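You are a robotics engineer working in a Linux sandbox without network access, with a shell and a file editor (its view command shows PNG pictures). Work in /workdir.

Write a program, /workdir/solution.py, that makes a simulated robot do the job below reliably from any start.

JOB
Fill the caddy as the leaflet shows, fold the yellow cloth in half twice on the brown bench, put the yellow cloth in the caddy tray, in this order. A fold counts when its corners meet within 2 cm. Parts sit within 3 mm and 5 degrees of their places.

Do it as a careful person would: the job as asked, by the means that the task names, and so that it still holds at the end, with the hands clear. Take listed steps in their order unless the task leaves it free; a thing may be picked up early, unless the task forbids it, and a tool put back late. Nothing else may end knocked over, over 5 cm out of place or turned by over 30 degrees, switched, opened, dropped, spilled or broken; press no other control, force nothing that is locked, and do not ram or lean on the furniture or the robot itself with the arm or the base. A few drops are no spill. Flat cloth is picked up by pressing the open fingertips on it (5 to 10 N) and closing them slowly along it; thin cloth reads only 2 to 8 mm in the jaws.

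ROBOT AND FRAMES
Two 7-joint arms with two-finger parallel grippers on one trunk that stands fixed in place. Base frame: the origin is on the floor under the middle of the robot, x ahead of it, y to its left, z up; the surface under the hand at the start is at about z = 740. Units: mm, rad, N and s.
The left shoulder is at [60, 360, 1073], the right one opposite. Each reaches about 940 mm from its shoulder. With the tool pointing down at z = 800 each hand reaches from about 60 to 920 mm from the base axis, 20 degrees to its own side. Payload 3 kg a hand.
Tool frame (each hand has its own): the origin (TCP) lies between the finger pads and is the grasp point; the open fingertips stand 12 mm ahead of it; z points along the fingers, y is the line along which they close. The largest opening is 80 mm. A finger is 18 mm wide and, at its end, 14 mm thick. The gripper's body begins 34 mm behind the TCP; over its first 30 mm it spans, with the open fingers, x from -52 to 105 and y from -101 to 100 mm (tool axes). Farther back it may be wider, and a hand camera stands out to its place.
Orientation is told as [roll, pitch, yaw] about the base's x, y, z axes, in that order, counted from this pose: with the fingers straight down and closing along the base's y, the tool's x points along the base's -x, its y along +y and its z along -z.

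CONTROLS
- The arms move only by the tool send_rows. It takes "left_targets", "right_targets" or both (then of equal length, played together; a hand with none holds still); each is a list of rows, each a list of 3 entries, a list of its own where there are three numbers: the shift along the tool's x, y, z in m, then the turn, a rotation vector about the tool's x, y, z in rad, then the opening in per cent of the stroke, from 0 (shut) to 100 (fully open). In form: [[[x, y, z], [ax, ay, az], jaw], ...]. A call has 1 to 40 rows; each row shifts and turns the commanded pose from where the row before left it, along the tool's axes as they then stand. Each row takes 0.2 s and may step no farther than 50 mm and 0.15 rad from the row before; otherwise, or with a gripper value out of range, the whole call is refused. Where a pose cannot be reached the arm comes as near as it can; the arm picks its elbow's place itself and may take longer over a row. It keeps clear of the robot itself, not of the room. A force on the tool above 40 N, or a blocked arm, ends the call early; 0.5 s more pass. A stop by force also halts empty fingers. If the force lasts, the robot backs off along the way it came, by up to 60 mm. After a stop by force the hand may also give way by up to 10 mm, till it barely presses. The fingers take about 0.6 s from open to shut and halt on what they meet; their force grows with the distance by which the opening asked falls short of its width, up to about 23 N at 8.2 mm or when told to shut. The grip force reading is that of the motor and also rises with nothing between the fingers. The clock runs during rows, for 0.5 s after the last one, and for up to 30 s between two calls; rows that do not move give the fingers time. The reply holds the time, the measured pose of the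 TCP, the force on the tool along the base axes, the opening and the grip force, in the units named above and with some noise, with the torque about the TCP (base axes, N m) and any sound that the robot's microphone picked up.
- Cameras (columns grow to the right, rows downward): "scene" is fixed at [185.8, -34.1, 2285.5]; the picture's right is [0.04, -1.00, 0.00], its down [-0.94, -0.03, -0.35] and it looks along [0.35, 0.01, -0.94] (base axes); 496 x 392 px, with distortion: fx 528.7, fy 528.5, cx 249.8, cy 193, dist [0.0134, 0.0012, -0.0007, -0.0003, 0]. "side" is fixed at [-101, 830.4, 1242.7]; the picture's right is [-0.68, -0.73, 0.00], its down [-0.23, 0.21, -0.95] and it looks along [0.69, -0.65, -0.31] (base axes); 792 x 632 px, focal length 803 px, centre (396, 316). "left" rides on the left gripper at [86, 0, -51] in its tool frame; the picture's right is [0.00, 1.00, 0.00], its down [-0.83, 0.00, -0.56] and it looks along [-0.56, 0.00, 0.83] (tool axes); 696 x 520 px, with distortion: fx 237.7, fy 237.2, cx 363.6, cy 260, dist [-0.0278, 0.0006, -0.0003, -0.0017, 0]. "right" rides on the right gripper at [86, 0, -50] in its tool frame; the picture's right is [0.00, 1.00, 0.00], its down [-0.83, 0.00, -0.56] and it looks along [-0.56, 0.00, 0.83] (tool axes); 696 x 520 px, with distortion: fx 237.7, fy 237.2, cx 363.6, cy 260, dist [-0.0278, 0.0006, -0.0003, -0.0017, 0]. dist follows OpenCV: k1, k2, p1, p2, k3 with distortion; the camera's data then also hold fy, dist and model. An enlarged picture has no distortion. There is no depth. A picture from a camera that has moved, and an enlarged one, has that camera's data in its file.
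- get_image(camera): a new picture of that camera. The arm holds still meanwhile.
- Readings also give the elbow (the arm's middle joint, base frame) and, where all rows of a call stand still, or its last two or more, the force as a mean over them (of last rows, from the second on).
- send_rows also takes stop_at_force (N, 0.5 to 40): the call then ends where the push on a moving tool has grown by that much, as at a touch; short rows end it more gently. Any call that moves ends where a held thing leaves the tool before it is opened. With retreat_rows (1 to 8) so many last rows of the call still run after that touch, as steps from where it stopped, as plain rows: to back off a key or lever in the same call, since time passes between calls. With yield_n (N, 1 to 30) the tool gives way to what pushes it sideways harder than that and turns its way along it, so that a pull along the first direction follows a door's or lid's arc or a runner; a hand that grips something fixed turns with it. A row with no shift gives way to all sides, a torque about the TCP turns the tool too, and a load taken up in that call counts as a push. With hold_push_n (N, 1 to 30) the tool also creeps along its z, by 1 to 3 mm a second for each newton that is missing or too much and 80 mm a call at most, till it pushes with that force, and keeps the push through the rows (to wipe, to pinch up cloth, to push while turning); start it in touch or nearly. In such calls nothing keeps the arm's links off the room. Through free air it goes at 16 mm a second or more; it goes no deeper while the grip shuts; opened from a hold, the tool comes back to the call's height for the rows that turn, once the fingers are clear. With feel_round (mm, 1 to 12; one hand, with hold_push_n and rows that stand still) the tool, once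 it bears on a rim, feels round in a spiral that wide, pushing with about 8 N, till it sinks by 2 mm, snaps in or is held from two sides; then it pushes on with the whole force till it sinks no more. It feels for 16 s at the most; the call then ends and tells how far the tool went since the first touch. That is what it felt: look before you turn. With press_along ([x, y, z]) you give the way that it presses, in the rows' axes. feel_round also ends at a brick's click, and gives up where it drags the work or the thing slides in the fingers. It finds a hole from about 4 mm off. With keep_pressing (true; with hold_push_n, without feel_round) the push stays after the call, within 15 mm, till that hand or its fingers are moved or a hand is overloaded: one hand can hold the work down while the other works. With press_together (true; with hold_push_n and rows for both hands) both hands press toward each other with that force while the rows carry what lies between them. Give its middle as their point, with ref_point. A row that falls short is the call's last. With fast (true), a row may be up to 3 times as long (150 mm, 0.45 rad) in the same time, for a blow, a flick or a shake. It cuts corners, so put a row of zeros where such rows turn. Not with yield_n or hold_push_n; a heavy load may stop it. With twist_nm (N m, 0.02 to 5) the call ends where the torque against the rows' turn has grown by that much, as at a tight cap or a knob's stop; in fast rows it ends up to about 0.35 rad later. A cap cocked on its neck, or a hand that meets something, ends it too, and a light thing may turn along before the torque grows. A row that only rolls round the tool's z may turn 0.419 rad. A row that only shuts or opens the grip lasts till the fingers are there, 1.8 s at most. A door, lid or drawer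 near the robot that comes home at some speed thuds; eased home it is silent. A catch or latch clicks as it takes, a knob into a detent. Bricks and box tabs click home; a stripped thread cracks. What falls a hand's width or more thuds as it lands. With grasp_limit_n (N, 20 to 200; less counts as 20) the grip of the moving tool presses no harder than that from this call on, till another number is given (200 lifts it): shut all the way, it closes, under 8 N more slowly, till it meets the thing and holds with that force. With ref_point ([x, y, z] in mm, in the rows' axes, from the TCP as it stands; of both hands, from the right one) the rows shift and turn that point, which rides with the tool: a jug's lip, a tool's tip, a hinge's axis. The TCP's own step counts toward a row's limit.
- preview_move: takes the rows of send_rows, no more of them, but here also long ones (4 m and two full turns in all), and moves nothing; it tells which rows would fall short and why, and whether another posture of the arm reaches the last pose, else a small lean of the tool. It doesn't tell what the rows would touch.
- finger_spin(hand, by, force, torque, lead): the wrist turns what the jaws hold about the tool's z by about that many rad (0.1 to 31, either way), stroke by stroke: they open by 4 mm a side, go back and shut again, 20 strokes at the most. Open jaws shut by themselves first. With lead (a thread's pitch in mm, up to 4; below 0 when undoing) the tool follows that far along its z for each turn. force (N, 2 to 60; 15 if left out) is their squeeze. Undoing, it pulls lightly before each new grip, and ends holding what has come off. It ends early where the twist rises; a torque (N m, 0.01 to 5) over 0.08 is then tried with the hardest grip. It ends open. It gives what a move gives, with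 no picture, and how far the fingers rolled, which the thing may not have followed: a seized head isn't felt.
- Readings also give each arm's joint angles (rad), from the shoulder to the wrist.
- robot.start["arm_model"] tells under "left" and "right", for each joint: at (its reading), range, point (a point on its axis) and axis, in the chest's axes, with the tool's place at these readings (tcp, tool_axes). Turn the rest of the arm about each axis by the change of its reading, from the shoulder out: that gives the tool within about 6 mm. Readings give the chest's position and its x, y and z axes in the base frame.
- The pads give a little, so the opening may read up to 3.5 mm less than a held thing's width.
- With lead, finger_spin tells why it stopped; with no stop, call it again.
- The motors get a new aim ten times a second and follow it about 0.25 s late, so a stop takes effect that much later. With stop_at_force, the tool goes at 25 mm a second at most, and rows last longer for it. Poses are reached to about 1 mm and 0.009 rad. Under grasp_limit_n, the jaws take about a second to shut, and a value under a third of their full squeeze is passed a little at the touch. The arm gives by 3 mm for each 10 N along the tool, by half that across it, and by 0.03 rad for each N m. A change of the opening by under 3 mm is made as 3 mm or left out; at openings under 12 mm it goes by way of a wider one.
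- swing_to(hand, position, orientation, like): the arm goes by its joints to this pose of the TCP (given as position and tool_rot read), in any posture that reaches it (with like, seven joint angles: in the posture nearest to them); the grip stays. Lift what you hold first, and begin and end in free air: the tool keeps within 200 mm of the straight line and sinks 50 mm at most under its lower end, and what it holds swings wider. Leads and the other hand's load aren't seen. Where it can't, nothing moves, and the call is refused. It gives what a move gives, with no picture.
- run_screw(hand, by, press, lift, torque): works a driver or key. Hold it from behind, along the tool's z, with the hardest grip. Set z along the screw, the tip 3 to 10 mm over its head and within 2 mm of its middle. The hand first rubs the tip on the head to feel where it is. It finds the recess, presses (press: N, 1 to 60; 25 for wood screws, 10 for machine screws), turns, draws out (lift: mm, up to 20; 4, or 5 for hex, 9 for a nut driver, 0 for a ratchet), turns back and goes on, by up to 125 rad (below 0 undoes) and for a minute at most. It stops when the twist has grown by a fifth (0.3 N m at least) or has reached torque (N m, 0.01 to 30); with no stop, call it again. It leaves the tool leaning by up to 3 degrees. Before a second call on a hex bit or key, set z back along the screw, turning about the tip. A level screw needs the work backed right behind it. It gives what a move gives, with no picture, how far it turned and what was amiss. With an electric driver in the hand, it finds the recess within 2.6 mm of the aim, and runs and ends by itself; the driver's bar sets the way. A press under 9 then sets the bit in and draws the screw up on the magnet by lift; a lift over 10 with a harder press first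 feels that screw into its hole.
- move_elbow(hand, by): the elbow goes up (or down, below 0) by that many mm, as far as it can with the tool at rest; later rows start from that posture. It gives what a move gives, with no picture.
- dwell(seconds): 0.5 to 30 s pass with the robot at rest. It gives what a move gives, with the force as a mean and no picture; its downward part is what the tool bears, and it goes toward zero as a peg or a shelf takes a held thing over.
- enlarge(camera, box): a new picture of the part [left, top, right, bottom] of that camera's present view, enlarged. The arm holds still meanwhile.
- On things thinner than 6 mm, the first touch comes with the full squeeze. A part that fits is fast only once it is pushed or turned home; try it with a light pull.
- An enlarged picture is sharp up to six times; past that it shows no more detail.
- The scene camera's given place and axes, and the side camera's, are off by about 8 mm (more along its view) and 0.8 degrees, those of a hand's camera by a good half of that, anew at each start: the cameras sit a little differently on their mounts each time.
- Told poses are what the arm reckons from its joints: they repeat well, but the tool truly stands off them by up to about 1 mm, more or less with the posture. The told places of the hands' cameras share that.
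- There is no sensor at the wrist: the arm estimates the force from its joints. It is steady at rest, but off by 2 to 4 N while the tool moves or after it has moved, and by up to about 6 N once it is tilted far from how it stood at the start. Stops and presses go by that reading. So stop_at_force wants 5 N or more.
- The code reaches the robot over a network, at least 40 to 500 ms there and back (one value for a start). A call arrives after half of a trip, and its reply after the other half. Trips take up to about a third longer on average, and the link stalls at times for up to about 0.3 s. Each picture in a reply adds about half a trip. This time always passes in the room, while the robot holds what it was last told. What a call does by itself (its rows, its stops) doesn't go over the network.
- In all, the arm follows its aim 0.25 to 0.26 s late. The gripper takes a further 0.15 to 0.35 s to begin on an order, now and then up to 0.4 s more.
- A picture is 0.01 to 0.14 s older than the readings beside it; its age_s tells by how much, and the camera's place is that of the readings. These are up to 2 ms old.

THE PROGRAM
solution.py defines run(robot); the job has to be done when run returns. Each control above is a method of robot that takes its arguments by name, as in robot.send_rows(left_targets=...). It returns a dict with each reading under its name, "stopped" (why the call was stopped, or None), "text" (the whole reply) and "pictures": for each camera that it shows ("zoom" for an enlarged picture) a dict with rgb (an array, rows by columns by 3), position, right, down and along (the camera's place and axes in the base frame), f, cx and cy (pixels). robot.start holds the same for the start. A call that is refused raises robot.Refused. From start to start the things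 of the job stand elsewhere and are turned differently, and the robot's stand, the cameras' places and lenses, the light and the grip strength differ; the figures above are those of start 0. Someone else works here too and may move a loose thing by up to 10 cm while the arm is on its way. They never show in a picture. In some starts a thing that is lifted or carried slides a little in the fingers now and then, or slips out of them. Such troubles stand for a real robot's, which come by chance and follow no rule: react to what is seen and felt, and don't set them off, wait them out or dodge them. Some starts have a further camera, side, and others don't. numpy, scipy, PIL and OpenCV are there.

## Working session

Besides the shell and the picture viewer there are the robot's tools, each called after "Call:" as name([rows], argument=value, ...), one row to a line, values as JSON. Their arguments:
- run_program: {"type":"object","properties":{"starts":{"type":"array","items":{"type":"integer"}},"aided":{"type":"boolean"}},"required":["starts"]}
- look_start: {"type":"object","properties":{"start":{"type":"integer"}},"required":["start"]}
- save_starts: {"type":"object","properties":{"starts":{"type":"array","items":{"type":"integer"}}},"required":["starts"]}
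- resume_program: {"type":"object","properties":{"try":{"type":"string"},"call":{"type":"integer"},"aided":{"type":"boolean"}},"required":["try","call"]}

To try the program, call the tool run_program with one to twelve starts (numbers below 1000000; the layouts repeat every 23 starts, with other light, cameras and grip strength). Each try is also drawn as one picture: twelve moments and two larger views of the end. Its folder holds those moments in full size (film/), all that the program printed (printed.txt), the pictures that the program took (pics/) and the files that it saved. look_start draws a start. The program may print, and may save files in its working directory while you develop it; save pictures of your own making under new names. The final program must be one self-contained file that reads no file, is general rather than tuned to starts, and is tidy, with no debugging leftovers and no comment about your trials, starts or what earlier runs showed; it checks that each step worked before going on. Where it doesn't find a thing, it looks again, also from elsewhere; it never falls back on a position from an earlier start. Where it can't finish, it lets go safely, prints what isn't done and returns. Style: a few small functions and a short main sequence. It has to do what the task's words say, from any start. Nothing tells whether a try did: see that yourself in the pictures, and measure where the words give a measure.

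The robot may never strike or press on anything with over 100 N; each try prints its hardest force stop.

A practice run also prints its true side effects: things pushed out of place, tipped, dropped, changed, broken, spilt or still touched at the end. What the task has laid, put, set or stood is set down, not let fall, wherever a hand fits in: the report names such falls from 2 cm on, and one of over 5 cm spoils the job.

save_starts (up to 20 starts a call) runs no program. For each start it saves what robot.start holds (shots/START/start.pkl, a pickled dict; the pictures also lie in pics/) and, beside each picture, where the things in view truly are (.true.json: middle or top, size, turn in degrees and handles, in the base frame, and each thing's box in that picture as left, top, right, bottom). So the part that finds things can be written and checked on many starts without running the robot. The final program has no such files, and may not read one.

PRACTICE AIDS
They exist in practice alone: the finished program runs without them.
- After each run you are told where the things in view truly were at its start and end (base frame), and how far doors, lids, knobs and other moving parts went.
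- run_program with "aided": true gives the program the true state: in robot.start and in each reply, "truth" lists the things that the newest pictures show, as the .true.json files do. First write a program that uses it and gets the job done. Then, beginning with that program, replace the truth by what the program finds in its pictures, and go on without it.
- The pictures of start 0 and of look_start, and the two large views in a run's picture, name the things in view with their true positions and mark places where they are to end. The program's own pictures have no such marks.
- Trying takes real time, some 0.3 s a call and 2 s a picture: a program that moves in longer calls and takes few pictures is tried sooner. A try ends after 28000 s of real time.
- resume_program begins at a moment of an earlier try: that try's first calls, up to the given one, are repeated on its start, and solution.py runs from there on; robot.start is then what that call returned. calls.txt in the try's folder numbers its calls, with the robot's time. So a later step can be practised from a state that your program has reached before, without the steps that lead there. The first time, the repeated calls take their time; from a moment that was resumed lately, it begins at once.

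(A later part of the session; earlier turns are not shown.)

```bash
cd /workdir; cat dev/cloth.py
```

```text
# ---------------------------------------------------------------- seeing the cloth

SIZE = 314.0
PINCH = 52.0
FRONT = 523.0
TRAY = vec(60, 0, -20)


def ahead(heading):
    return turn(heading * UP)[:, 0]


def heading_of(left, right):
    """The direction that is forward for two hands at these points."""
    return np.arctan2(right[0] - left[0], left[1] - right[1])


class Outline:
    """The cloth's outline on the bench, from one view: its rim in steps of 2 mm, and how deep points lie inside it."""

    def __init__(self, view, near, level=BENCH + 2, reach=400):
        self.eye, self.origin = view.eye, at(near, level) - vec(reach, reach, 0)
        ground = self.origin + grid(np.arange(2 * reach), np.arange(2 * reach))
        mask = (sample(yellow(view), view.pixels(ground)) > 0.5).astype(np.uint8).reshape(2 * reach, -1)
        contours = cv2.findContours(cv2.morphologyEx(mask, cv2.MORPH_OPEN, np.ones((2, 2))), cv2.RETR_EXTERNAL, cv2.CHAIN_APPROX_NONE)[0]
        contour = max(contours, key=cv2.contourArea, default=np.zeros((1, 1, 2), np.int32))
        self.area = cv2.contourArea(contour)
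        if self.area < 5000:
            raise Trouble("the cloth was not seen")
        mask = cv2.drawContours(0 * mask, [contour], 0, 1, -1)
        self.inside = cv2.distanceTransform(mask, cv2.DIST_L2, 5)
        self.points = ground[mask.ravel() > 0][::37]
        self.middle = self.points.mean(0)
        rim = gaussian_filter1d(contour[:, 0, ::-1].astype(float), 1.5, axis=0, mode="wrap")
        run = np.r_[0, np.cumsum(norm(np.diff(rim, axis=0)))]
        steps = np.arange(0, run[-1], 2)
        self.rim = self.origin + np.column_stack([np.interp(steps, run, rim[:, 0]), np.interp(steps, run, rim[:, 1]), 0 * steps])
        self.whole = view.shows(view.pixels(self.rim + 6 * unit(self.rim - self.middle))).all()

    def depth(self, points):
        return sample(self.inside, (points - self.origin)[..., 1::-1])

    def still_in(self, view):
        """Whether another view shows the cloth where it was, at one of the heights that it may have."""
        points = self.points[self.depth(self.points) > 6]
        pixels = view.pixels(points + np.linspace(0, 0.15, 4)[:, None, None] * (self.eye - points))
        found = sample(yellow(view), pixels).max(0)[view.shows(pixels).all(0)]
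        log("still", found.mean(), len(found))
        return found.sum() >= 0.92 * len(found)

    def angles(self, chord):
        """The inner angle (degrees) at each point of the rim, between chords of this length."""
        a, b = (unit(np.roll(self.rim, k * chord // 2, 0) - self.rim) for k in (-1, 1))
        return np.degrees(np.arccos(np.clip((a * b).sum(1), -1, 1))) + 180 * (self.depth(self.rim + 5 * unit(a + b)) < 1)

    def tips(self):
        """The places where the rim turns sharply outward, each with its likeness to a free corner."""
        near, far = self.angles(20), self.angles(44)
        sharp = np.flatnonzero((near < 148) & (near == minimum_filter1d(near, 25, mode="wrap")))
        return [(self.rim[i], np.exp(-((near[i] - 94) / 22) ** 2 - ((far[i] - 92) / 22) ** 2)) for i in sharp]

    def heading(self):
        """How far its sides are turned from the base's axes."""
        return np.radians((cv2.minAreaRect(self.rim[:, :2].astype(np.float32))[2] + 45) % 90 - 45)

    def corners(self, heading):
        """Near left, near right, far right and far left corner, as seen along the heading."""
        return vec(*[self.rim[(self.rim @ ahead(heading + k * np.pi / 4)).argmax()] for k in (3, -3, -1, 1)])

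    def oblong(self, heading, widths, lengths):
        """Whether it is four-sided, with its sides across and along the heading within these ranges."""
        c = self.corners(heading)
        sides = norm(c - np.roll(c, -1, 0))
        fill = self.area / (norm(np.cross(c[0] - c[2], c[1] - c[3])) / 2)
        log("oblong", sides, round(fill, 3))
        return all(a < side < b for side, (a, b) in zip(sides, [widths, lengths] * 2)) and 0.95 < fill < 1.13

    def spot_near(self, hand, point, heading, turns=(0.0,)):
        """The place nearest to the point, and the closing direction, at which both open fingertips stand on the cloth."""
        spots, best = point + square(81, 1.5), (1000.0, point, heading)
        for closing in heading + vec(*turns):
            outward = SIDE[hand] * ahead(closing + np.pi / 2)
            pads = spots[:, None] + (PINCH / 2 + 7) * vec(-1, 0, 1)[:, None] * ahead(closing)
            fits = (self.depth(pads) > 8).all(1) & (self.depth(pads + 8 * outward) > 7).all(1) & (pads[..., 0] > FRONT + 6).all(1)
            cost = norm(spots - point) + 16 * abs(closing - heading) + 1000 * ~fits
            best = min(best, (cost.min(), spots[cost.argmin()], closing), key=lambda b: b[0])
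        return best[1:]


def opening_grips(cloth, held, stuck):
    """Grips {hand: (place, closing direction)} by which to open the cloth out, the most promising first.

    A heap is best taken by its two ends, anything wider by the free corners of a long edge; held tells where the hands last let go
    and what the jaws read. If that led nowhere, a hand that had a turned-in edge grips beside it, so that it can fall open."""
    heap = cloth.area < 0.33 * SIZE ** 2
    doubled = max(held, key=lambda h: held[h][1], default=None)
    pairs, inset = [], {h: 75 * (stuck and h == doubled) for h in HANDS}
    for (a, a_free), (b, b_free) in permutations(cloth.tips(), 2):
        heading, length = heading_of(a, b), norm(a - b)
        beside = (cloth.points - a) @ ahead(heading)
        outside = min((beside > 0).mean(), (beside < 0).mean())
        again = sum(min((norm(p[:2] - h[:2]) for h, _ in held.values()), default=100) < 75 for p in (a, b))
        merit = (length + 0.5 * norm(vec(a, b) - cloth.middle).sum()) / SIZE + 0.25 * (a_free + b_free) - 0.15 * again ** 2 - 0.05 * abs(heading)
        if abs(heading) < 1.85 and length > 170 and (heap or length < SIZE + 25):
            pairs.append((merit - (0 if heap else 3 * outside), heading, a, b))
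    pairs.sort(key=lambda p: -p[0])
    for merit, heading, *tips in pairs[:5]:
        log("pair", round(merit, 2), tips[0][:2].round(), tips[1][:2].round())
        for turns in ([0, -30, 30, -60, 60, -90, 90], [0, -20, 20]) * int(merit > pairs[0][0] - 0.35):
            yield {h: cloth.spot_near(h, tip - SIDE[h] * inset[h] * ahead(heading + np.pi / 2), heading, np.radians(turns)) for h, tip in zip(HANDS, tips)}


# ---------------------------------------------------------------- holding the cloth

def tool_at(tip, axes, opening=0.0):
    """The tool's pose with the lowest edge of its fingertips at the height of tip."""
    return tip - 12 * axes[:, 2] + (9 * abs(axes[2, 0]) + (opening / 2 + 14) * abs(axes[2, 1])) * UP, axes, opening


def cloth_axes(hand, closing, tilt, lean=0.0):
    """Tool axes that close in this direction, with the wrist tilted outward and leaning back."""
    return turn(-lean * ahead(closing + np.pi / 2)) @ aim(closing - SIDE[hand] * np.pi / 2, tilt)


def best_tilt(hand, scene, tips, closing, liked=0.15, lean=0.0):
    """The tilt that suits a hand with its fingertips at these places, and by how many mm."""
    balls = scene.fixtures()

    def spare(tilt):
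        poses = [tool_at(tip, cloth_axes(hand, closing, tilt, lean))[:2] for tip in np.atleast_2d(tips)]
        return min(min(spare_reach(hand, *pose), clearance(*pose, HULL, balls), 18) for pose in poses)

    tilt = max(np.arange(-0.6, 0.39, 0.05), key=lambda t: spare(t) - 8 * abs(t - liked))
    return tilt, spare(tilt)


def paths(poses):
    return {h: [pose[h] for pose in poses] for h in poses[0]}


def gaps(bot):
    return [round(bot.gap(h), 1) for h in HANDS]


def holds_cloth(bot, hand, layers=1):
    return bot.jaw[hand] == 0 and bot.gap(hand) > 2.9 * layers - 2.1


def follow(bot, poses, **options):
    """Moves through poses {hand: (position, axes, opening)}, and checks that the hands arrive and keep what they held."""
    holding = [h for h in poses[0] if holds_cloth(bot, h) and poses[-1][h][2] == 0]
    stopped = bot.both(paths(poses), **options)
    if not all(holds_cloth(bot, h) for h in holding):
        raise Trouble("the cloth slipped out")
    if "stop_at_force" not in options and max(norm(bot.pos(h) - pose[0]) for h, pose in poses[-1].items()) > 12:
        log("SHORT", {h: (bot.pos(h), pose[0]) for h, pose in poses[-1].items()}, re.findall(r"\(row.*", bot.state["text"]))
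        raise Trouble(f"a hand did not get there: {stopped}")


def raised(bot, height):
    return {h: (at(bot.pos(h), max(bot.pos(h)[2], BENCH + height)), None, bot.jaw[h]) for h in HANDS}


def withdraw(bot, hand):
    """Takes a hand up and away to its side, turning it only when it is clear of the other."""
    up = at(bot.pos(hand), max(bot.pos(hand)[2], BENCH + 150))
    away = up + 130 * unit(at(parked(hand)[0] - up, 0))
    if norm(up - parked(hand)[0]) > 20:
        path = [(up, None, max(bot.jaw[hand], 26)), (away, None, None), parked(hand)]
        bot.move(hand, *path)
        if norm(bot.pos(hand) - parked(hand)[0]) > 20:
            bot.move(other(hand), (bot.pos(other(hand)) + 170 * UP, None, None))
            follow(bot, [{hand: pose} for pose in path[1:]])


def press(bot, hands, openings, push):
    """Runs the fingers through the openings while their tips press on the cloth; goes on from where a false stop left them."""
    for _ in range(3):
        if not bot.play({h: [[[0, 0, 0], [0, 0, 0], opening / 0.8] for opening in openings] for h in hands}, hold_push_n=push):
            break
        openings = [opening for opening in openings if opening < max(map(bot.gap, hands))] or [0]


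def pinch(bot, cloth, over, width=PINCH, push=10, layers=1):
    """Pinches up the cloth where it was seen; over gives the hands' poses at a height above their places.

    A pinch that has not taken all layers is spread out again."""
    hands = list(over(0))
    if not cloth.still_in(bot.look(hands[0])):
        raise Trouble("the cloth has been moved")
    follow(bot, [over(12)] * 2, step=30)
    press(bot, hands, [width] * 4 + list(np.linspace(width, 0, int(width / 6.5))) + [0], push)
    log("shut", gaps(bot), [round(bot.pos(h)[2] - pose[0][2], 1) for h, pose in over(0).items()])
    bot.both(paths([over(z, 0) for z in (8, 20, 20)]))
    log("pinched", gaps(bot), trc(bot))
    if layers > 1:
        bot.look("right", bot.pos("right") + square(30, 30) - [0, 0, 8])
        log("PLEAT")
    if not all(holds_cloth(bot, h, layers if h == "right" else 1) for h in hands):
        bot.both(paths([over(6, 0)]))
        press(bot, hands, [0] * 3 + list(np.linspace(6, width + 2, 7)) + [width + 2] * 2, push)
        bot.both(paths([over(20), over(130)]))
        raise Trouble("the pinch did not take")


class Hold:
    """One hand on the cloth, or both side by side: where they are, and the moves that keep them so.

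    grips gives each hand's place and closing direction, and hang how far the cloth will hang below the fingertips."""

    def __init__(self, bot, scene, grips, hang, tilt, width=PINCH, lane=None):
        self.bot, self.scene, self.grips, self.hang, self.width = bot, scene, grips, hang, width
        places, closings = zip(*grips.values())
        self.middle, self.span = np.mean(places, 0), max(norm(places[0] - places[-1]) - 2, 0)
        self.heading = heading_of(*places) if self.span else closings[0]
        near = HANDS[int(self.heading < 0)]
        liked = {h: tilt[0] + (tilt[1] - tilt[0]) * abs(np.sin(self.heading)) * (h == near) for h in grips}
        tilts, spares = zip(*[best_tilt(h, scene, *grips[h], liked[h]) for h in grips])
        self.tilt = dict(zip(grips, tilts))
        self.approach = [self.over(150), self.over(130), self.over(130)]
        if self.span:
            self.approach[0][near] = self.approach[0][near][0] + 110 * SIDE[near] * ahead(self.heading + np.pi / 2), *self.approach[0][near][1:]
        self.front = scene.lane(FRONT + 70, max(self.span, 290)) if lane is None else vec(FRONT + 70, lane, BENCH)
        self.lift = [self.pose(self.middle + t * (self.front - self.middle), (1 - t) * self.heading, max(t * hang, min(hang, 180)) + 40)
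                     for t in np.linspace(0, 1, 7)]
        self.possible = min(spares) > 0 and bot.reaches(paths(self.approach + [self.over(0)] + self.lift))
        log("hold", {h: (g[0][:2].round(), round(np.degrees(g[1]))) for h, g in grips.items()}, np.round(tilts, 2), np.round(spares), self.possible)

    def over(self, height, opening=None):
        opening = self.width if opening is None else opening
        return {h: tool_at(at(place, BENCH + height), cloth_axes(h, closing, self.tilt[h]), opening) for h, (place, closing) in self.grips.items()}

    def side(self, hand, middle, heading=0.0):
        return middle + SIDE[hand] * self.span / 2 * ahead(heading + np.pi / 2)

    def pose(self, middle, heading, height, lean=0.0, opening=0.0):
        return {h: tool_at(at(self.side(h, middle, heading), BENCH + height), cloth_axes(h, heading, tilt, lean), opening) for h, tilt in self.tilt.items()}

    def take(self, cloth, push, layers=1, **pace):
        """Pinches the cloth up, lifts it and brings it round to the front of the bench."""
        log("AT", *[f"{g[0][0]:.0f} {g[0][1]:.0f} {np.cos(g[1]):.2f} {np.sin(g[1]):.2f}" for g in self.grips.values()])
        follow(self.bot, self.approach)
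        pinch(self.bot, cloth, self.over, self.width, push, layers)
        follow(self.bot, self.lift, **pace)

    def stretch(self):
        """Draws the hands apart till the cloth between them is taut."""
        self.span, self.tilt = 410.0, dict.fromkeys(HANDS, 0.2)
        follow(self.bot, [self.pose(self.front, 0, self.hang + 40)], step=2.5, stop_at_force=6)
        self.span = norm(np.subtract(*[self.bot.pos(h) + 12 * self.bot.rot(h)[:, 2] for h in HANDS])) - 7
        self.front = self.scene.lane(FRONT + 70, self.span)
        log("stretched", round(self.span), gaps(self.bot), trc(self.bot))

    def lay(self, margin, thickness, **pace):
        """Draws the hanging cloth over the bench's front edge and the margin beyond, and lets go.

        The opened fingers stroke the pleat that they held down flat."""
        hang, lean = self.hang, self.hang / 1100
        front, late, end, stroke = (vec(FRONT + x, self.front[1], 0) for x in (
            -80, hang * 2 / 3 + margin, hang + margin, hang + margin + self.width / 2 + 16))
        way = np.linspace(at(late, BENCH + 10 + hang / 9), at(stroke, BENCH + 2), 5)
        self.tilt = {h: best_tilt(h, self.scene, self.side(h, way), 0, tilt, lean)[0] for h, tilt in self.tilt.items()}
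        follow(self.bot, [self.pose(front, 0, hang + 40)] * 4, **pace)
        log("hang", gaps(self.bot), np.round(list(self.tilt.values()), 2), trc(self.bot))
        follow(self.bot, [self.pose(front, 0, hang / 2 + 10), self.pose(late, 0, 10 + hang / 9, lean / 2), self.pose(end, 0, 8 + thickness / 3, lean)], **pace)
        log("laid", gaps(self.bot), trc(self.bot))
        held = {h: (self.side(h, end + [25, 0, 0]), self.bot.gap(h)) for h in self.grips}
        self.bot.both({h: [(None, None, 26)] for h in self.grips})
        self.bot.both(paths([self.pose(stroke, 0, thickness, lean, 26)]), step=14)
        follow(self.bot, [raised(self.bot, 140)])
        return held


def find_hold(bot, scene, choices, hang, tilts=((0.15, 0.4), (0.35, 0.4)), **options):
    """A hold with the first of these grips that the hands can take, or None."""
    holds = (Hold(bot, scene, grips, hang, tilt, **options) for grips in choices for tilt in tilts)
    return next((hold for hold in holds if hold.possible), None)


# ---------------------------------------------------------------- opening out and folding

def see_cloth(bot, scene, near):
    """The cloth's outline from above; the left hand looks where it is expected, then round about."""
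    withdraw(bot, "right")
    for around in (None, None, 0, None, 300, None, -300, None):
        place = near if around is None else scene.lane(700) + [0, around, 0]
        follow(bot, [{"left": raised(bot, 140)["left"]}] + [{"left": viewpoint("left", place - [30, 0, 0], 0.0, 1080)}] * 2)
        try:
            cloth = Outline(bot.look("left"), place)
            near = cloth.middle
            if norm(near[:2] - place[:2]) < 150:
                cloth = Outline(bot.look("left", near + 1.15 * (cloth.rim - near)), near, reach=300)
                log("SEEN", round(cloth.area / SIZE ** 2, 2), cloth.whole, trc(bot))
                if cloth.whole:
                    return cloth
        except Trouble:
            pass
    raise Trouble("the cloth was not found")


def drag_out(bot, scene, hand):
    """Lifts the cloth with the one hand that holds it, and lays it out along the bench; returns where it let go."""
    withdraw(bot, other(hand))
    stations = [bot.pos(hand)] + [scene.lane(x) + [0, y, z] for x, y, z in ((FRONT + 90, -190, 400), (FRONT + 130, 215, 30))]
    stations[0][2] = max(stations[0][2], BENCH + 300)
    poses = [{hand: (*within_reach(hand, place, aim(bearing(hand, place), 0.35)), 0)} for place in stations]
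    follow(bot, [{hand: raised(bot, 120)[hand]}] + poses, step=30)
    held = {hand: (bot.pos(hand), bot.gap(hand))}
    bot.grip(hand, 60)
    return held


def shake_out(bot, scene, cloth, tips):
    """Takes the cloth by the first of these tips that a hand reaches, and lays it anew."""
    for tip in tips:
        inward = cloth.middle - tip
        for hand in HANDS:
            across = bearing(hand, tip) + SIDE[hand] * np.pi / 2
            closing = (np.arctan2(inward[1], inward[0]) - across + np.pi / 2) % np.pi - np.pi / 2 + across
            place, closing = cloth.spot_near(hand, tip, closing, np.radians([0, -30, 30, -60, 60]))
            tilt, spare = best_tilt(hand, scene, place, closing)

            def over(height, opening=PINCH):
                return {hand: tool_at(at(place, BENCH + height), cloth_axes(hand, closing, tilt), opening)}

            approach = [{other(hand): parked(other(hand)), **over(z)} for z in (150, 130, 0)]
            if spare > 0 and bot.reaches(paths(approach)):
                log("shake AT", f"{place[0]:.0f} {place[1]:.0f} {np.cos(closing):.2f} {np.sin(closing):.2f}")
                follow(bot, approach[:2])
                pinch(bot, cloth, over)
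                return drag_out(bot, scene, hand)
    raise Trouble("the cloth is out of reach")


def open_out(bot, scene, cloth, held, stuck):
    """One step toward a flat cloth; stuck counts the steps that have not helped. Returns where the hands let go and what they read."""
    hold = None if stuck > 2 else find_hold(bot, scene, opening_grips(cloth, held, stuck == 1 and cloth.area > 0.6 * SIZE ** 2), 275)
    if hold is None:
        away = np.mean([cloth.middle] + [place for place, _ in held.values()], 0)
        return shake_out(bot, scene, cloth, [tip for tip, _ in sorted(cloth.tips(), key=lambda t: -norm(t[0] - away) - 40 * t[1])])
    hold.take(cloth, 11, step=35)
    hold.stretch()
    return hold.lay(-25, 7, step=24)


def on_rim(cloth, points):
    return vec(*[cloth.rim[norm(cloth.rim - point).argmin()] for point in points])


def first_fold(bot, scene, cloth):
    """Lifts the cloth by its middle line with both hands, so that the halves hang together, and lays them down."""
    near, far = cloth.corners(0)[:2], cloth.corners(0)[:1:-1]
    ends = on_rim(cloth, near + (SIZE / 2 - 2) * unit(far - near))
    grips = {h: (end, heading_of(*ends)) for h, end in zip(HANDS, ends + 22 * unit(ends[::-1] - ends))}
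    hold = find_hold(bot, scene, [grips], 127, width=58)
    if hold is None:
        raise Trouble("the middle of the cloth is out of reach")
    hold.take(cloth, 15, step=22, spin=0.1)
    return hold.lay(35, 9.5, step=14)


def second_hold(bot, scene, cloth, inset, width, tilts):
    corners = cloth.corners(0)
    ends = on_rim(cloth, (corners[[3, 0]] + corners[[2, 1]]) / 2)
    grips = {h: (end, heading_of(*ends)) for h, end in zip(HANDS, ends + vec(14, inset)[:, None] * unit(ends[::-1] - ends))}
    hold = find_hold(bot, scene, [grips], 130, tilts, width=width, lane=max(scene.caddy[1] + 295, 10))
    if hold is None:
        raise Trouble("the crease is out of reach")
    return hold


def second_fold(bot, scene, cloth):
    """Lifts the doubled cloth by its middle line likewise, and lays it down within the right hand's reach.

    The fingertips take both layers only when they press hard and stand on the very edges."""
    hold = second_hold(bot, scene, cloth, 11, 54, ((0.15, 0.35), (0.25, 0.35), (0.35, 0.35)))
    hold.take(cloth, 25, 2, step=18, spin=0.1)
    return hold.lay(20, 20, step=14)


STOW = [56, -0.06, 10]


def stow(bot, scene, cloth):
    """Takes the folded cloth by its far edge and draws it over the tray's left wall onto the tray's floor.

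    The finger on top stands still and holds the layers in place while the other one turns the edge up."""
    corners = cloth.corners(cloth.heading())
    heading, edge = heading_of(corners[3], corners[2]), on_rim(cloth, [corners[2:].mean(0)])[0]
    tray, width = scene.caddy + scene.caddy_axes @ TRAY, STOW[0]

    def pose(tip, closing, tilt, lean, opening=0.0):
        return {"right": tool_at(tip, turn(-lean * ahead(closing + np.pi / 2)) @ aim(closing - np.pi / 2, -tilt), opening)}

    def over(height, opening=width):
        return pose(at(edge + (12 - width + opening / 2) * ahead(heading), BENCH + height), heading, tilt, STOW[1], opening)

    def into(y, z, lean, opening=0.0):
        return pose(tray + [0, y, z], 1.5 * np.pi, tilt, lean, opening)

    for tilt in np.arange(0.1, 0.6, 0.05):
        if min(spare_reach("right", *p["right"][:2]) for p in (over(0), over(220), into(175, 200, -0.2), into(-60, 14, 0.15))) > 12:
            break
    log("stow", np.degrees(heading), edge, tilt)

    withdraw(bot, "left")
    follow(bot, [over(150)] * 2)
    follow(bot, [over(14)] * 2, step=30)
    press(bot, ["right"], [width] * 5, STOW[2])
    log("pressed", bot.pos("right") - over(0)["right"][0], bot.force("right"), bot.state["right_torque"], trc(bot))
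    shift = bot.rot("right").T @ ahead(heading) * -width / 36000
    openings = np.r_[np.linspace(width, 0, 19)[1:], 0]
    bot.play({"right": [[(shift * (k > 0)).tolist(), [0, 0, 0], opening / 0.8] for k, opening in enumerate(openings)]}, hold_push_n=STOW[2])
    bot.grip("right", 0)
    log("shut", gaps(bot), bot.pos("right") - over(0, 0)["right"][0], bot.force("right"), trc(bot))
    follow(bot, [over(20, 0), {"right": (over(210, 0)["right"][0] - 20 * ahead(heading), None, 0)}], step=15)
    log("hang", gaps(bot), trc(bot))
    follow(bot, [into(175, 205, -0.2)] * 4, step=20, spin=0.12)
    log("hang", gaps(bot), trc(bot))
    follow(bot, [into(175, 155, -0.2), into(130, 120, -0.1), into(70, 78, 0)], step=12)
    follow(bot, [into(-5, 32, 0.1), into(-48, 14, 0.15)], step=12)
    log("laid", gaps(bot), trc(bot))
    bot.grip("right", 26)
    follow(bot, [into(-62, 34, 0.15, 26), into(-60, 150, 0.15, 26)], step=12)
    follow(bot, [{"right": viewpoint("right", tray + [20, 0, 0], np.pi, 1000, 60)}] * 2)
    bot.look("right", tray + square(130, 130))
    close_up(bot, "right", vec(*truth(bot, "cloth")["own_corners"]).mean(0))
    log("END", trc(bot))


def recover(bot, scene):
    """Lays down whatever cloth a hand still holds."""
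    for hand in HANDS:
        if holds_cloth(bot, hand):
            try:
                return drag_out(bot, scene, hand)
            except Trouble as trouble:
                log("TROUBLE in recover", trouble)
    return {}


STEPS = 25


def close_up(bot, hand, point):
    yaw = np.pi if point[0] > 660 else 0.0
    follow(bot, [{hand: viewpoint(hand, point, yaw, 900, -20 * (yaw == 0))}] * 2)
    bot.look(hand, point + square(50, 50))
    log("CLOSE", trc(bot))


def fold_cloth(bot, scene):
    """Opens the cloth out and folds it twice, looking after each step; returns its outline."""
    whole, half = (SIZE - 12, SIZE + 12), (SIZE / 2 - 25, SIZE / 2 + 14)
    last, held, best, stuck, near = None, {}, 0, 0, scene.cloth
    for _ in range(STEPS):
        cloth = see_cloth(bot, scene, near)
        near = scene.lane(680)
        own = vec(*truth(bot, "cloth")["own_corners"])
        apart = np.sort(norm(own[:, None, :2] - own[:, :2]), 1)
        try:
            if last == second_fold:
                close_up(bot, "left", own.mean(0))
                log("FOLD2", apart.max().round(), cloth.oblong(cloth.heading(), half, half), trc(bot))
                if apart.max() < 24:
                    return cloth
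                last, best, stuck = None, 0, 0
                held = shake_out(bot, scene, cloth, [cloth.corners(cloth.heading())[1] + 30 * ahead(cloth.heading() + np.pi / 4)])
                continue
            if last == first_fold:
                for corner in cloth.corners(0)[:2]:
                    bot.look("left", corner + square(50, 50))
                log("FOLD1", apart[:, 1].max().round(), cloth.oblong(0, whole, half), trc(bot))
            if last == first_fold and apart[:, 1].max() < 13:
                last, held = second_fold, second_fold(bot, scene, cloth)
                near = held["left"][0] - [70, 20, 0]
            elif last == open_out and cloth.oblong(0, whole, (SIZE - 62, SIZE + 10)):
                last, held, best = first_fold, first_fold(bot, scene, cloth), 0
            else:
                best, stuck = (cloth.area, 0) if cloth.area > 1.06 * best or stuck > 2 else (best, stuck + 1)
                log("stuck", stuck)
                last, held = open_out, open_out(bot, scene, cloth, held, stuck)
                best *= stuck < 3
        except Trouble as trouble:
            log("TROUBLE", trouble, gaps(bot), trc(bot))
            last, held = None, recover(bot, scene) or held
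    raise Trouble("the cloth is not folded")
```

```bash
cd /workdir; cat dev/fill.py; cat dev/dbg.py dev/quick.py dev/r1.py dev/m0.py
```

```text
# ---------------------------------------------------------------- what is where

class Scene:
    """The last seen places: the parts' feet, the caddy, and points on the cloth and the leaflet."""

    def __init__(self):
        self.feet, self.seated = {}, []
        self.caddy, self.caddy_axes = None, LEVEL
        self.heap = self.leaflet = np.zeros((0, 3))

    @property
    def cloth(self):
        return np.median(self.heap, axis=0) if len(self.heap) else self.lane(700)

    def lane(self, x, span=290):
        """Where the middle of two hands this far apart passes x, to the left of the caddy."""
        return vec(x, max(-145, self.caddy[1] + 245) + span / 2, BENCH)

    def hole(self, part):
        return self.caddy + self.caddy_axes @ part.hole

    def caddy_points(self):
        top = grid(np.linspace(-170, 170, 18), np.linspace(-125, 125, 14))
        return self.caddy + (top + 17 * UP * (top[:, :1] > -55)) @ self.caddy_axes.T

    def obstacles(self, without=None):
        """Balls (x, y, z, radius) that fill the standing parts and the clutter."""
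        balls = [np.column_stack([foot + p.z[:, None] * UP, p.r]) for p, foot in self.feet.items() if p is not without]
        return np.vstack(balls + [as_balls(self.heap, -6), as_balls(self.leaflet, -6)])

    def fixtures(self):
        """Balls that fill all but the cloth."""
        parts = [np.column_stack([foot + p.z[:, None] * UP, p.r]) for p, foot in self.feet.items()]
        return np.vstack(parts + [as_balls(self.caddy_points(), 0), as_balls(self.leaflet, 0)])


def as_balls(points, radius):
    return np.column_stack([points, np.full(len(points), radius)])


def yellow(view):
    red, blue = view.tint[..., 0], view.tint[..., 1]
    return ((blue + 0.5 * red < -0.14) & (-0.22 < red) & (red < 0.03 - 0.12 * blue)).astype(np.float32)


def find_clutter(views):
    """Points on the heaped cloth and on the leaning leaflet."""
    ground = grid(np.arange(530, 1100, 12), np.arange(-900, 900, 12)) + BENCH * UP
    heap, leaflet = [np.zeros((0, 3))], [np.zeros((0, 3))]
    for view in views:
        cloth = cv2.erode(yellow(view), np.ones((3, 3)))
        near = ground[norm((ground - view.eye)[:, :2]) < 420]
        heap += [near[sample(cloth, view.pixels(near + 25 * UP)) > 0.5] + h * UP for h in (20, 50)]
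        white = cv2.erode((likeness(view, "white") > 0.3).astype(np.float32), np.ones((5, 5)))
        sheet = ground[(sample(white, view.pixels(ground)) > 0.5) & (ground[:, 0] > 880) & (np.abs(ground[:, 1] - view.eye[1]) < 350)]
        if len(sheet) > 20:
            leaflet.append(sheet + 1.5 * (sheet[:, :1] - np.percentile(sheet[:, 0], 3)) * UP)
    return np.vstack(heap), np.vstack(leaflet)


def viewpoint(hand, target, yaw, height, back=0.0):
    """A reachable pose from which the hand's camera has the target in the open part of its picture."""
    return *within_reach(hand, at(target, height) - back * turn(yaw * UP)[:, 0], aim(yaw)), 80


def parked(hand):
    return vec(470, 540 * SIDE[hand], 1060), aim(), 80


def look_with_both(bot, poses):
    bot.both({h: [poses[h], poses[h]] for h in HANDS})
    return [bot.look(h) for h in HANDS]


def survey(bot, scene):
    """Finds the parts that are still loose, the caddy, and the clutter; looks from more places if need be."""
    loose = [p for p in PARTS if p not in scene.seated]
    views, found, caddy = [], {p: (None, -1.0) for p in loose}, (None, None, -1.0)
    for x, left, right, z in ((670, 380, -400, 1100), (600, 130, -200, 1130), (680, 560, -560, 1020), (720, 230, -170, 1000)):
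        new = look_with_both(bot, {"left": (vec(x, left, z), aim(), 80), "right": (vec(x, right, z), aim(), 80)})
        views += new
        found = {p: max(found[p], scan_for(p, new), key=lambda f: f[1]) for p in loose}
        if loose:
            caddy = max(caddy, scan_for_caddy(new, loose), key=lambda c: c[2])
        if len(views) > 2 and caddy[2] > SEEN and all(score > SEEN + 0.1 for _, score in found.values()):
            break
    log("survey", len(views), {p.name: (f[0].round(), round(f[1], 2)) for p, f in found.items()}, caddy[0], caddy[2])
    if caddy[2] < SEEN:
        raise Trouble("the caddy was not found")
    scene.caddy, scene.caddy_axes = caddy[:2]
    scene.feet = {p: at(scene.hole(p), SEAT) for p in scene.seated}
    scene.feet.update({p: foot for p, (foot, score) in found.items() if score > SEEN})
    scene.heap, scene.leaflet = find_clutter(views)
    return views


def align_caddy(scene, holes):
    """Fits the caddy's pose to measured holes {part: centre}."""
    seen, model = vec(*holes.values()), vec(*[p.hole for p in holes])
    if len(holes) > 1:
        a, b = model - model.mean(0), seen - seen.mean(0)
        scene.caddy_axes = turn(np.arctan2(np.cross(a, b)[:, 2].sum(), (a * b).sum()) * UP)
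    scene.caddy = seen.mean(0) - scene.caddy_axes @ model.mean(0)


def calibrate_cameras(bot, scene, views):
    """Views the parts and the holes from several sides and corrects the hand cameras' told places."""
    targets = {"left": np.median(list(scene.feet.values()), axis=0), "right": np.mean([scene.hole(p) for p in PARTS], 0)}
    for turned, height, back in ((1.0, 0, 30), (0.0, -30, 0), (-1.1, 0, 30)):
        views = views + look_with_both(bot, {
            h: viewpoint(h, targets[h], turned * SIDE[h], height + (975 if h == "left" else 930), back - 40 * (h == "right")) for h in HANDS})
    bot.mount, where = calibrate(views, {**scene.feet, **{HOLE[p]: scene.hole(p) for p in PARTS}})
    scene.feet = {p: where[p] for p in scene.feet}
    align_caddy(scene, {p: where[HOLE[p]] for p in PARTS})
    log("mount", bot.mount, scene.caddy, scene.caddy_axes[1, 0], {p.name: f.round(1) for p, f in scene.feet.items()})


# ---------------------------------------------------------------- choosing grips

# Boxes round the gripper's body, its camera and the wrist, in tool axes with y mirrored.
HULL = vec(((-52, 0, -110), (40, 103, -34)), ((40, 0, -110), (105, 26, -38)), ((100, 0, -115), (130, 26, -66)), ((-56, 0, -270), (56, 56, -100)))
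TILTS = np.radians([0, 8, 15, 22, 28, 33, 37, 41, -12, -24, -34, -42])


def clearance(position, axes, boxes, balls):
    q = (balls[:, :3] - position) @ axes
    q[:, 1] = np.abs(q[:, 1])
    return (norm(np.maximum(np.maximum(boxes[:, :1] - q, q - boxes[:, 1:]), 0)) - balls[:, 3]).min(initial=100)


def best_yaw(hand, scene, part, foot, tilt, opening):
    """The yaw with the most room for holding the part at this foot and tilt, and its merit (about mm of room)."""
    position = foot + part.hold * UP
    balls, caddy = scene.obstacles(part), as_balls(scene.caddy_points(), 0)
    balls, caddy = (b[norm(b[:, :3] - position) < 260] for b in (balls, caddy))
    y = opening / 2
    fingers = vec(((-10, 0, -14), (10, y + 15, 12)), ((-12, 0, -34), (12, y + 40, -10)))
    best = 0.0, -100.0
    for off in np.radians(np.arange(-90, 191, 10)):
        yaw = bearing(hand, position) - SIDE[hand] * off
        axes = aim(yaw, tilt)
        reach = spare_reach(hand, position, axes)
        if reach < 0 or abs(yaw + 0.9 * SIDE[hand]) > 3.0:
            continue
        camera = position + axes @ vec(105, 0, -38)
        room = min(clearance(position, axes, np.vstack([HULL, fingers]), balls), clearance(position, axes, HULL, caddy),
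                   camera[2] - BENCH + 4 if camera[0] > 480 else 100, 30)
        merit = min(room, 9 + 0.25 * room) - 2.5 * abs(off) - 0.3 * max(0, 20 - reach) - 8 * abs(tilt) * abs(np.sin(off))
        best = max(best, (yaw, merit), key=lambda b: b[1])
    return best


def plan_carry(hand, scene, part, goal):
    """(merit, hand, tilt, yaw at the part, yaw at the goal) for carrying the part upright to the goal."""
    plans = [(-100.0, hand, 0, 0, 0)]
    for tilt in TILTS:
        there, merit = best_yaw(hand, scene, part, goal, tilt, part.width + 12)
        if merit > plans[0][0]:
            here, merit_here = best_yaw(hand, scene, part, scene.feet[part], tilt, part.opening)
            plans.append((min(merit, merit_here) + 0.1 * max(merit, merit_here) - 7 * abs(tilt - 0.15), hand, tilt, here, there))
    return max(plans, key=lambda p: p[0])


def relay_spots(scene, part):
    """Free places on the bench that both hands reach, the best first."""
    spots = grid(np.arange(575, 760, 20), np.arange(-240, 260, 20)) + BENCH * UP
    things = np.vstack([scene.obstacles(part)[:, :3], scene.caddy_points()])
    room = norm((spots[:, None] - things)[..., :2]).min(1) - part.radius
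    far = np.maximum(*[norm((spots - shoulder(h))[:, :2]) for h in HANDS])
    merit = np.minimum(room, 90) - 0.6 * np.maximum(far - 740, 0) - 0.02 * far - 1000 * (room < 25)
    return spots[np.argsort(-merit)[:13:4]]


def plan_step(scene, part):
    """The next carry for a part: into its hole, or to where the other hand can take it on."""
    seat = at(scene.hole(part), SEAT)
    direct = max((plan_carry(h, scene, part, seat) for h in HANDS), key=lambda p: p[0])
    if direct[0] > 5:
        return direct, seat
    relay = max(((plan_carry(h, scene, part, spot), spot) for spot in relay_spots(scene, part) for h in HANDS), key=lambda p: p[0][0])
    plan, goal = (direct, seat) if direct[0] > 0 and (direct[0] > relay[0][0] - 3 or norm(relay[1] - scene.feet[part]) < 90) else relay
    if plan[0] < -15:
        raise Trouble(f"the {part.name} cannot be reached")
    return plan, goal


# ---------------------------------------------------------------- filling the caddy

CARRY = BENCH + 148


def other(hand):
    return HANDS[hand == "left"]


def go(bot, hand, *path):
    """Moves one hand along a path while the other one stays out of the way."""
    paths = {hand: path}
    if norm(bot.pos(other(hand)) - parked(other(hand))[0]) > 20:
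        paths[other(hand)] = [parked(other(hand))]
    stopped = bot.both(paths)
    if stopped or norm(bot.pos(hand) - path[-1][0]) > 8:
        raise Trouble(f"the {hand} hand did not get there: {stopped}")


def refresh(scene, view):
    """Follows the loose parts that this view shows in a new place."""
    for part, foot in list(scene.feet.items()):
        if part not in scene.seated and view.shows(view.pixels(part.box(foot, margin=0))).mean() > 0.6:
            found, score = search(part, view, foot, 9, 3)
            if score < SEEN:
                found, score = search(part, view, foot, 120, 5)
                if score > SEEN + 0.1:
                    log("MOVED", part.name, foot, found, score)
                    scene.feet[part] = search(part, view, found, 6)[0]


def spot(bot, scene, part, hand, closely):
    """Measures a standing part from where the hand is; None if it is no longer at its place."""
    view, foot = bot.look(hand), scene.feet[part]
    refresh(scene, view)
    found, score = search(part, view, foot, 12)
    log("spot", part.name, found, round(score, 2))
    if score < SEEN - 0.1 * closely or scene.feet[part] is not foot:
        if scene.feet[part] is foot:
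            del scene.feet[part]
        return None
    scene.feet[part] = refine(part, view, found)
    return scene.feet[part]


def rise(bot, hand, z=BENCH + 190):
    if bot.pos(hand)[2] < z - 5:
        bot.move(hand, (at(bot.pos(hand), z), None, None))


def pick(bot, scene, part, hand, axes):
    """Grips a standing part, looking at it on the way down. Returns whether it is in the fingers."""
    planned = scene.feet[part]
    high = BENCH + 170 - 60 * min(axes[2, 0], 0)
    go(bot, hand, (at(bot.pos(hand), max(bot.pos(hand)[2], high)), None, None), *[(at(planned, high), axes, part.opening)] * 2)
    for z in (BENCH + part.hold + 28, BENCH + part.hold, None):
        foot = spot(bot, scene, part, hand, z is None)
        if foot is None or norm(foot - planned) > 14:
            return False
        if z is None:
            break
        go(bot, hand, (at(foot, bot.pos(hand)[2]), axes, None), (at(foot, z + 5), axes, None), (at(foot, z), axes, None))
    bot.settle(hand, foot + part.hold * UP, axes, 1.5)
    bot.grip(hand, 0)
    log("gripped", bot.gap(hand), bot.pos(hand) - foot, bot.force(hand), tr(bot, part))
    return abs(bot.gap(hand) - part.width + 1) < 4


def in_tool(bot, hand, foot, axes):
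    return bot.rot(hand).T @ (foot - bot.pos(hand)), bot.rot(hand).T @ axes


def in_base(bot, hand, held):
    return bot.pos(hand) + bot.rot(hand) @ held[0], bot.rot(hand) @ held[1]


def tool_pose(held, foot, axes):
    """The tool's pose that stands the held part upright at foot, with about the given axes."""
    axes = turn(np.cross(axes @ held[1][:, 2], UP)) @ axes
    return foot - axes @ held[0], axes, None


def follow_slide(bot, hand, part, held, view, also):
    """Measures how the part now sits in the fingers, in an enlarged view that includes the points also."""
    foot, axes = in_base(bot, hand, held)
    slides = -np.arange(-6, 36, 1.5)[:, None] * axes[:, 2]
    best = None, None, -1.0
    for pitch in np.radians([0, -3, 3, -7, 7, -12, 12]):
        turned = axes @ turn([0, pitch, 0])
        place = foot + part.hold * (axes - turned)[:, 2]
        scores = part.scores(view, place, slides, turned) - 0.5 * abs(pitch)
        best = max(best, (place + slides[scores.argmax()], turned, scores.max()), key=lambda b: b[2])
    close = bot.look(hand, np.vstack([part.box(*best[:2], 4), also]))
    new = fit_pose(part, close, *best[:2], vec(2, 0.6, 4, 0.006, 0.02))
    log("slide", round(best[2], 2), axes.T @ (best[0] - foot), "->", axes.T @ (new[0] - foot), np.degrees(axes.T @ new[1][:, 2])[:2], new[0], tr(bot, part))
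    return in_tool(bot, hand, *new), close


def find_hole(scene, part, view):
    """Updates the caddy's place from a view above the part's hole."""
    free, shifts = [p for p in PARTS if p not in scene.seated], square(12, 1.5)
    scores = sum(np.maximum(HOLE[p].scores(view, scene.hole(p), shifts), 0) for p in free)
    if scores.max() < 0.1 * len(free) + 0.05:
        scene.caddy = None
        raise Trouble("the caddy is no longer at its place")
    return free, scene.caddy + shifts[scores.argmax()]


def lower(bot, hand, held, foot, axes, above):
    """Lowers the held part toward foot till it touches; returns how far above foot it stopped."""
    near = tool_pose(held, at(foot, above), axes)
    bot.move(hand, near, step=14)
    bot.settle(hand, *near[:2], 0.3)
    log("near", bot.pos(hand) - near[0])
    bot.move(hand, tool_pose(held, foot - 3 * UP, axes), step=5, stop_at_force=6)
    return in_base(bot, hand, held)[0][2] - foot[2]


def insert(bot, scene, part, hand, held, axes):
    """Lowers the held part into its hole; if it meets the rim, lifts it, looks and tries a little to one side."""
    for nudge in ((0, 0), (0, 0), (1.3, 0), (-1.3, 0), (0, 1.2), (0, -1.2), (2.6, 0), (-2.6, 0)):
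        go(bot, hand, *[tool_pose(held, scene.hole(part) + (42 + k) * UP, axes) for k in (2, 0)])
        view = bot.look(hand)
        free, middle = find_hole(scene, part, view)
        held, close = follow_slide(bot, hand, part, held, view, scene.hole(part) + (part.bore + 6) * circle(8))
        middle, scene.caddy_axes = fit_caddy([view, close], free, middle, scene.caddy_axes)
        log("caddy", middle, middle - scene.caddy)
        scene.caddy = at(middle, BLOCK)
        seat = at(scene.hole(part), SEAT) + turn(yaw_of(hand, axes) * UP) @ at(nudge, 0)
        short = lower(bot, hand, held, seat, axes, BLOCK + 12)
        log("INSERT", part.name, nudge, round(short, 1), bot.force(hand), tr(bot, part))
        if short < 5:
            return at(scene.hole(part), SEAT)
        rise(bot, hand, bot.pos(hand)[2] + 25)
    raise Trouble(f"the {part.name} does not go into its hole")


def stand(bot, part, hand, held, foot, axes):
    """Stands the held part on the bench."""
    for _ in range(3):
        go(bot, hand, *[tool_pose(held, foot + (42 + k) * UP, axes) for k in (2, 0)])
        held, _ = follow_slide(bot, hand, part, held, bot.look(hand), bot.pos(hand))
        short = lower(bot, hand, held, foot, axes, BENCH + 14)
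        log("stand", round(short, 1), tr(bot, part))
        if short < 5:
            break
    return foot


def carry(bot, scene, part, plan, goal):
    """Takes a part to the goal: its hole, or a place on the bench."""
    _, hand, tilt, here, there = plan
    log("PLAN", part.name, np.round(plan[0], 1), hand, np.degrees(plan[2:]).round(), goal)
    if pick(bot, scene, part, hand, aim(here, tilt)):
        foot, upright = scene.feet.pop(part), turn(here * UP)
        view = bot.look(hand, part.box(foot))
        new = fit_pose(part, view, foot, upright, vec(3, 3, 0.7, 0.012, 0.008))
        log("A", upright.T @ (new[0] - foot), np.degrees(upright.T @ new[1][:, 2])[:2], new[0], tr(bot, part))
        held, axes = in_tool(bot, hand, *new), aim(there, tilt)
        go(bot, hand, (at(bot.pos(hand), CARRY + part.hold), None, None), tool_pose(held, at(goal, CARRY), axes))
        if goal[2] == SEAT:
            scene.feet[part] = insert(bot, scene, part, hand, held, axes)
            scene.seated.append(part)
        else:
            scene.feet[part] = stand(bot, part, hand, held, goal, axes)
    bot.grip(hand, max(bot.jaw[hand], part.width + 12))
    rise(bot, hand)
    log("left", tr(bot, part))


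def fill_caddy(bot, scene):
    calibrate_cameras(bot, scene, survey(bot, scene))
    for part in PARTS:
        for _ in range(6):
            if part not in scene.feet or scene.caddy is None:
                survey(bot, scene)
            if part in scene.feet:
                try:
                    carry(bot, scene, part, *plan_step(scene, part))
                except Trouble as trouble:
                    log("TROUBLE", trouble, bot.gap("left"), bot.gap("right"), tr(bot, part))
                    bot.call("dwell", seconds=2)
                    log("TROUBLE", tr(bot, part))
                    for hand in HANDS:
                        bot.grip(hand, 80)
                        rise(bot, hand)
                    survey(bot, scene)
            if part in scene.seated or part not in scene.feet:
                break


# ---- dev only
import pickle, traceback, time, re
LOG = []
VIEWS = []
BOT = [None]
np.set_printoptions(suppress=True, linewidth=200, precision=2)


def log(*a):
    LOG.append(f"[{BOT[0].state['time_s']:.0f} c{BOT[0].calls}] " + " ".join(str(x) for x in a).replace("array", "").replace("np.float64", "").replace("np.float32", ""))
    open("log.txt", "w").write("\n".join(LOG) + "\n")


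def truth(bot, key):
    for t in bot.state.get("truth") or []:
        if t["name"].endswith(key):
            return t


def tr(bot, part):
    t = truth(bot, part.name.split()[-1])
    return t and f"TRUE {t['centre']} tilt {t['tilt']} z {t['foot_top_z']}"


def trc(bot):
    t = truth(bot, "cloth")
    return t and f"TRUE {[[int(x) for x in c] for c in t['own_corners']]} open {t['lies_open']} top {t['top_z']}"


_call, _look, _init = Bot.call, Bot.look, Bot.__init__


def call_(self, name, **args):
    r = _call(self, name, **args)
    self.calls += 1
    if r.get("stopped") and "as much as was asked" not in r["stopped"]:
        log("STOPPED", r["stopped"][:200])
    return r


def look_(self, *a, **k):
    v = _look(self, *a, **k)
    pic = dict(v.picture)
    pic["rgb"] = cv2.imencode(".png", pic["rgb"])[1]
    VIEWS.append(dict(pic=pic, hand=v.hand, tool=v.tool, mount=self.mount.get(v.hand), mounts=dict(self.mount), truth=self.state.get("truth"), call=self.calls, t=self.state["time_s"]))
    return v


def init_(self, robot):
    self.calls = 0
    BOT[0] = self
    _init(self, robot)


Bot.call, Bot.look, Bot.__init__ = call_, look_, init_
_run = run


def run(robot):
    t0 = time.time()
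    try:
        _run(robot)
    except Exception:
        log(traceback.format_exc())
        print(traceback.format_exc()[-60:])
    log("real", round(time.time() - t0))
    pickle.dump(VIEWS, open("views.pkl", "wb"))


# ---- dev only: throw the parts off the bench
def quick_clear(bot, scene):
    calibrate_cameras(bot, scene, survey(bot, scene))
    y0 = scene.lane(700)[1]
    for part, foot in sorted(scene.feet.items(), key=lambda f: -f[0].height):
        if foot[1] > y0 + 420:
            continue
        hand = "left"
        for tilt in (0.15, 0.3, 0.45, 0.6, 0.7):
            axes = aim(bearing(hand, foot), tilt)
            if spare_reach(hand, foot + part.hold * UP, axes) > 5:
                break
        bot.both({"left": [(at(foot, 920), axes, 80)], "right": [parked("right")]}, step=140, spin=0.4, fast=True)
        bot.move(hand, (foot + part.hold * UP, axes, 80))
        bot.grip(hand, 0)
        bot.move(hand, (at(foot, 980), None, None), (vec(400, 560, 980), aim(), None), step=140, spin=0.4, fast=True)
        bot.grip(hand, 80)
    scene.feet = {p: at(scene.hole(p), SEAT) for p in PARTS}
    scene.seated = list(PARTS)


def corners(bot):
    return vec(*truth(bot, "cloth")["own_corners"])


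def resumed(robot):
    """dev only: bot and scene for a resumed try"""
    bot, scene = Bot(robot), Scene()
    bot.mount = {h: vec(*m) for h, m in MOUNT.items()}
    scene.caddy = vec(730, CADDY_Y, BLOCK)
    scene.feet = {p: at(scene.hole(p), SEAT) for p in PARTS}
    scene.seated = list(PARTS)
    return bot, scene


MOUNT = {'left': [-0.4671, 4.2579, -4.5575, -0.0025, 0.0033, -0.005], 'right': [2.49, -2.19, 1.07, -0.007, 0.002, 0.002]}
CADDY_Y = -170
```

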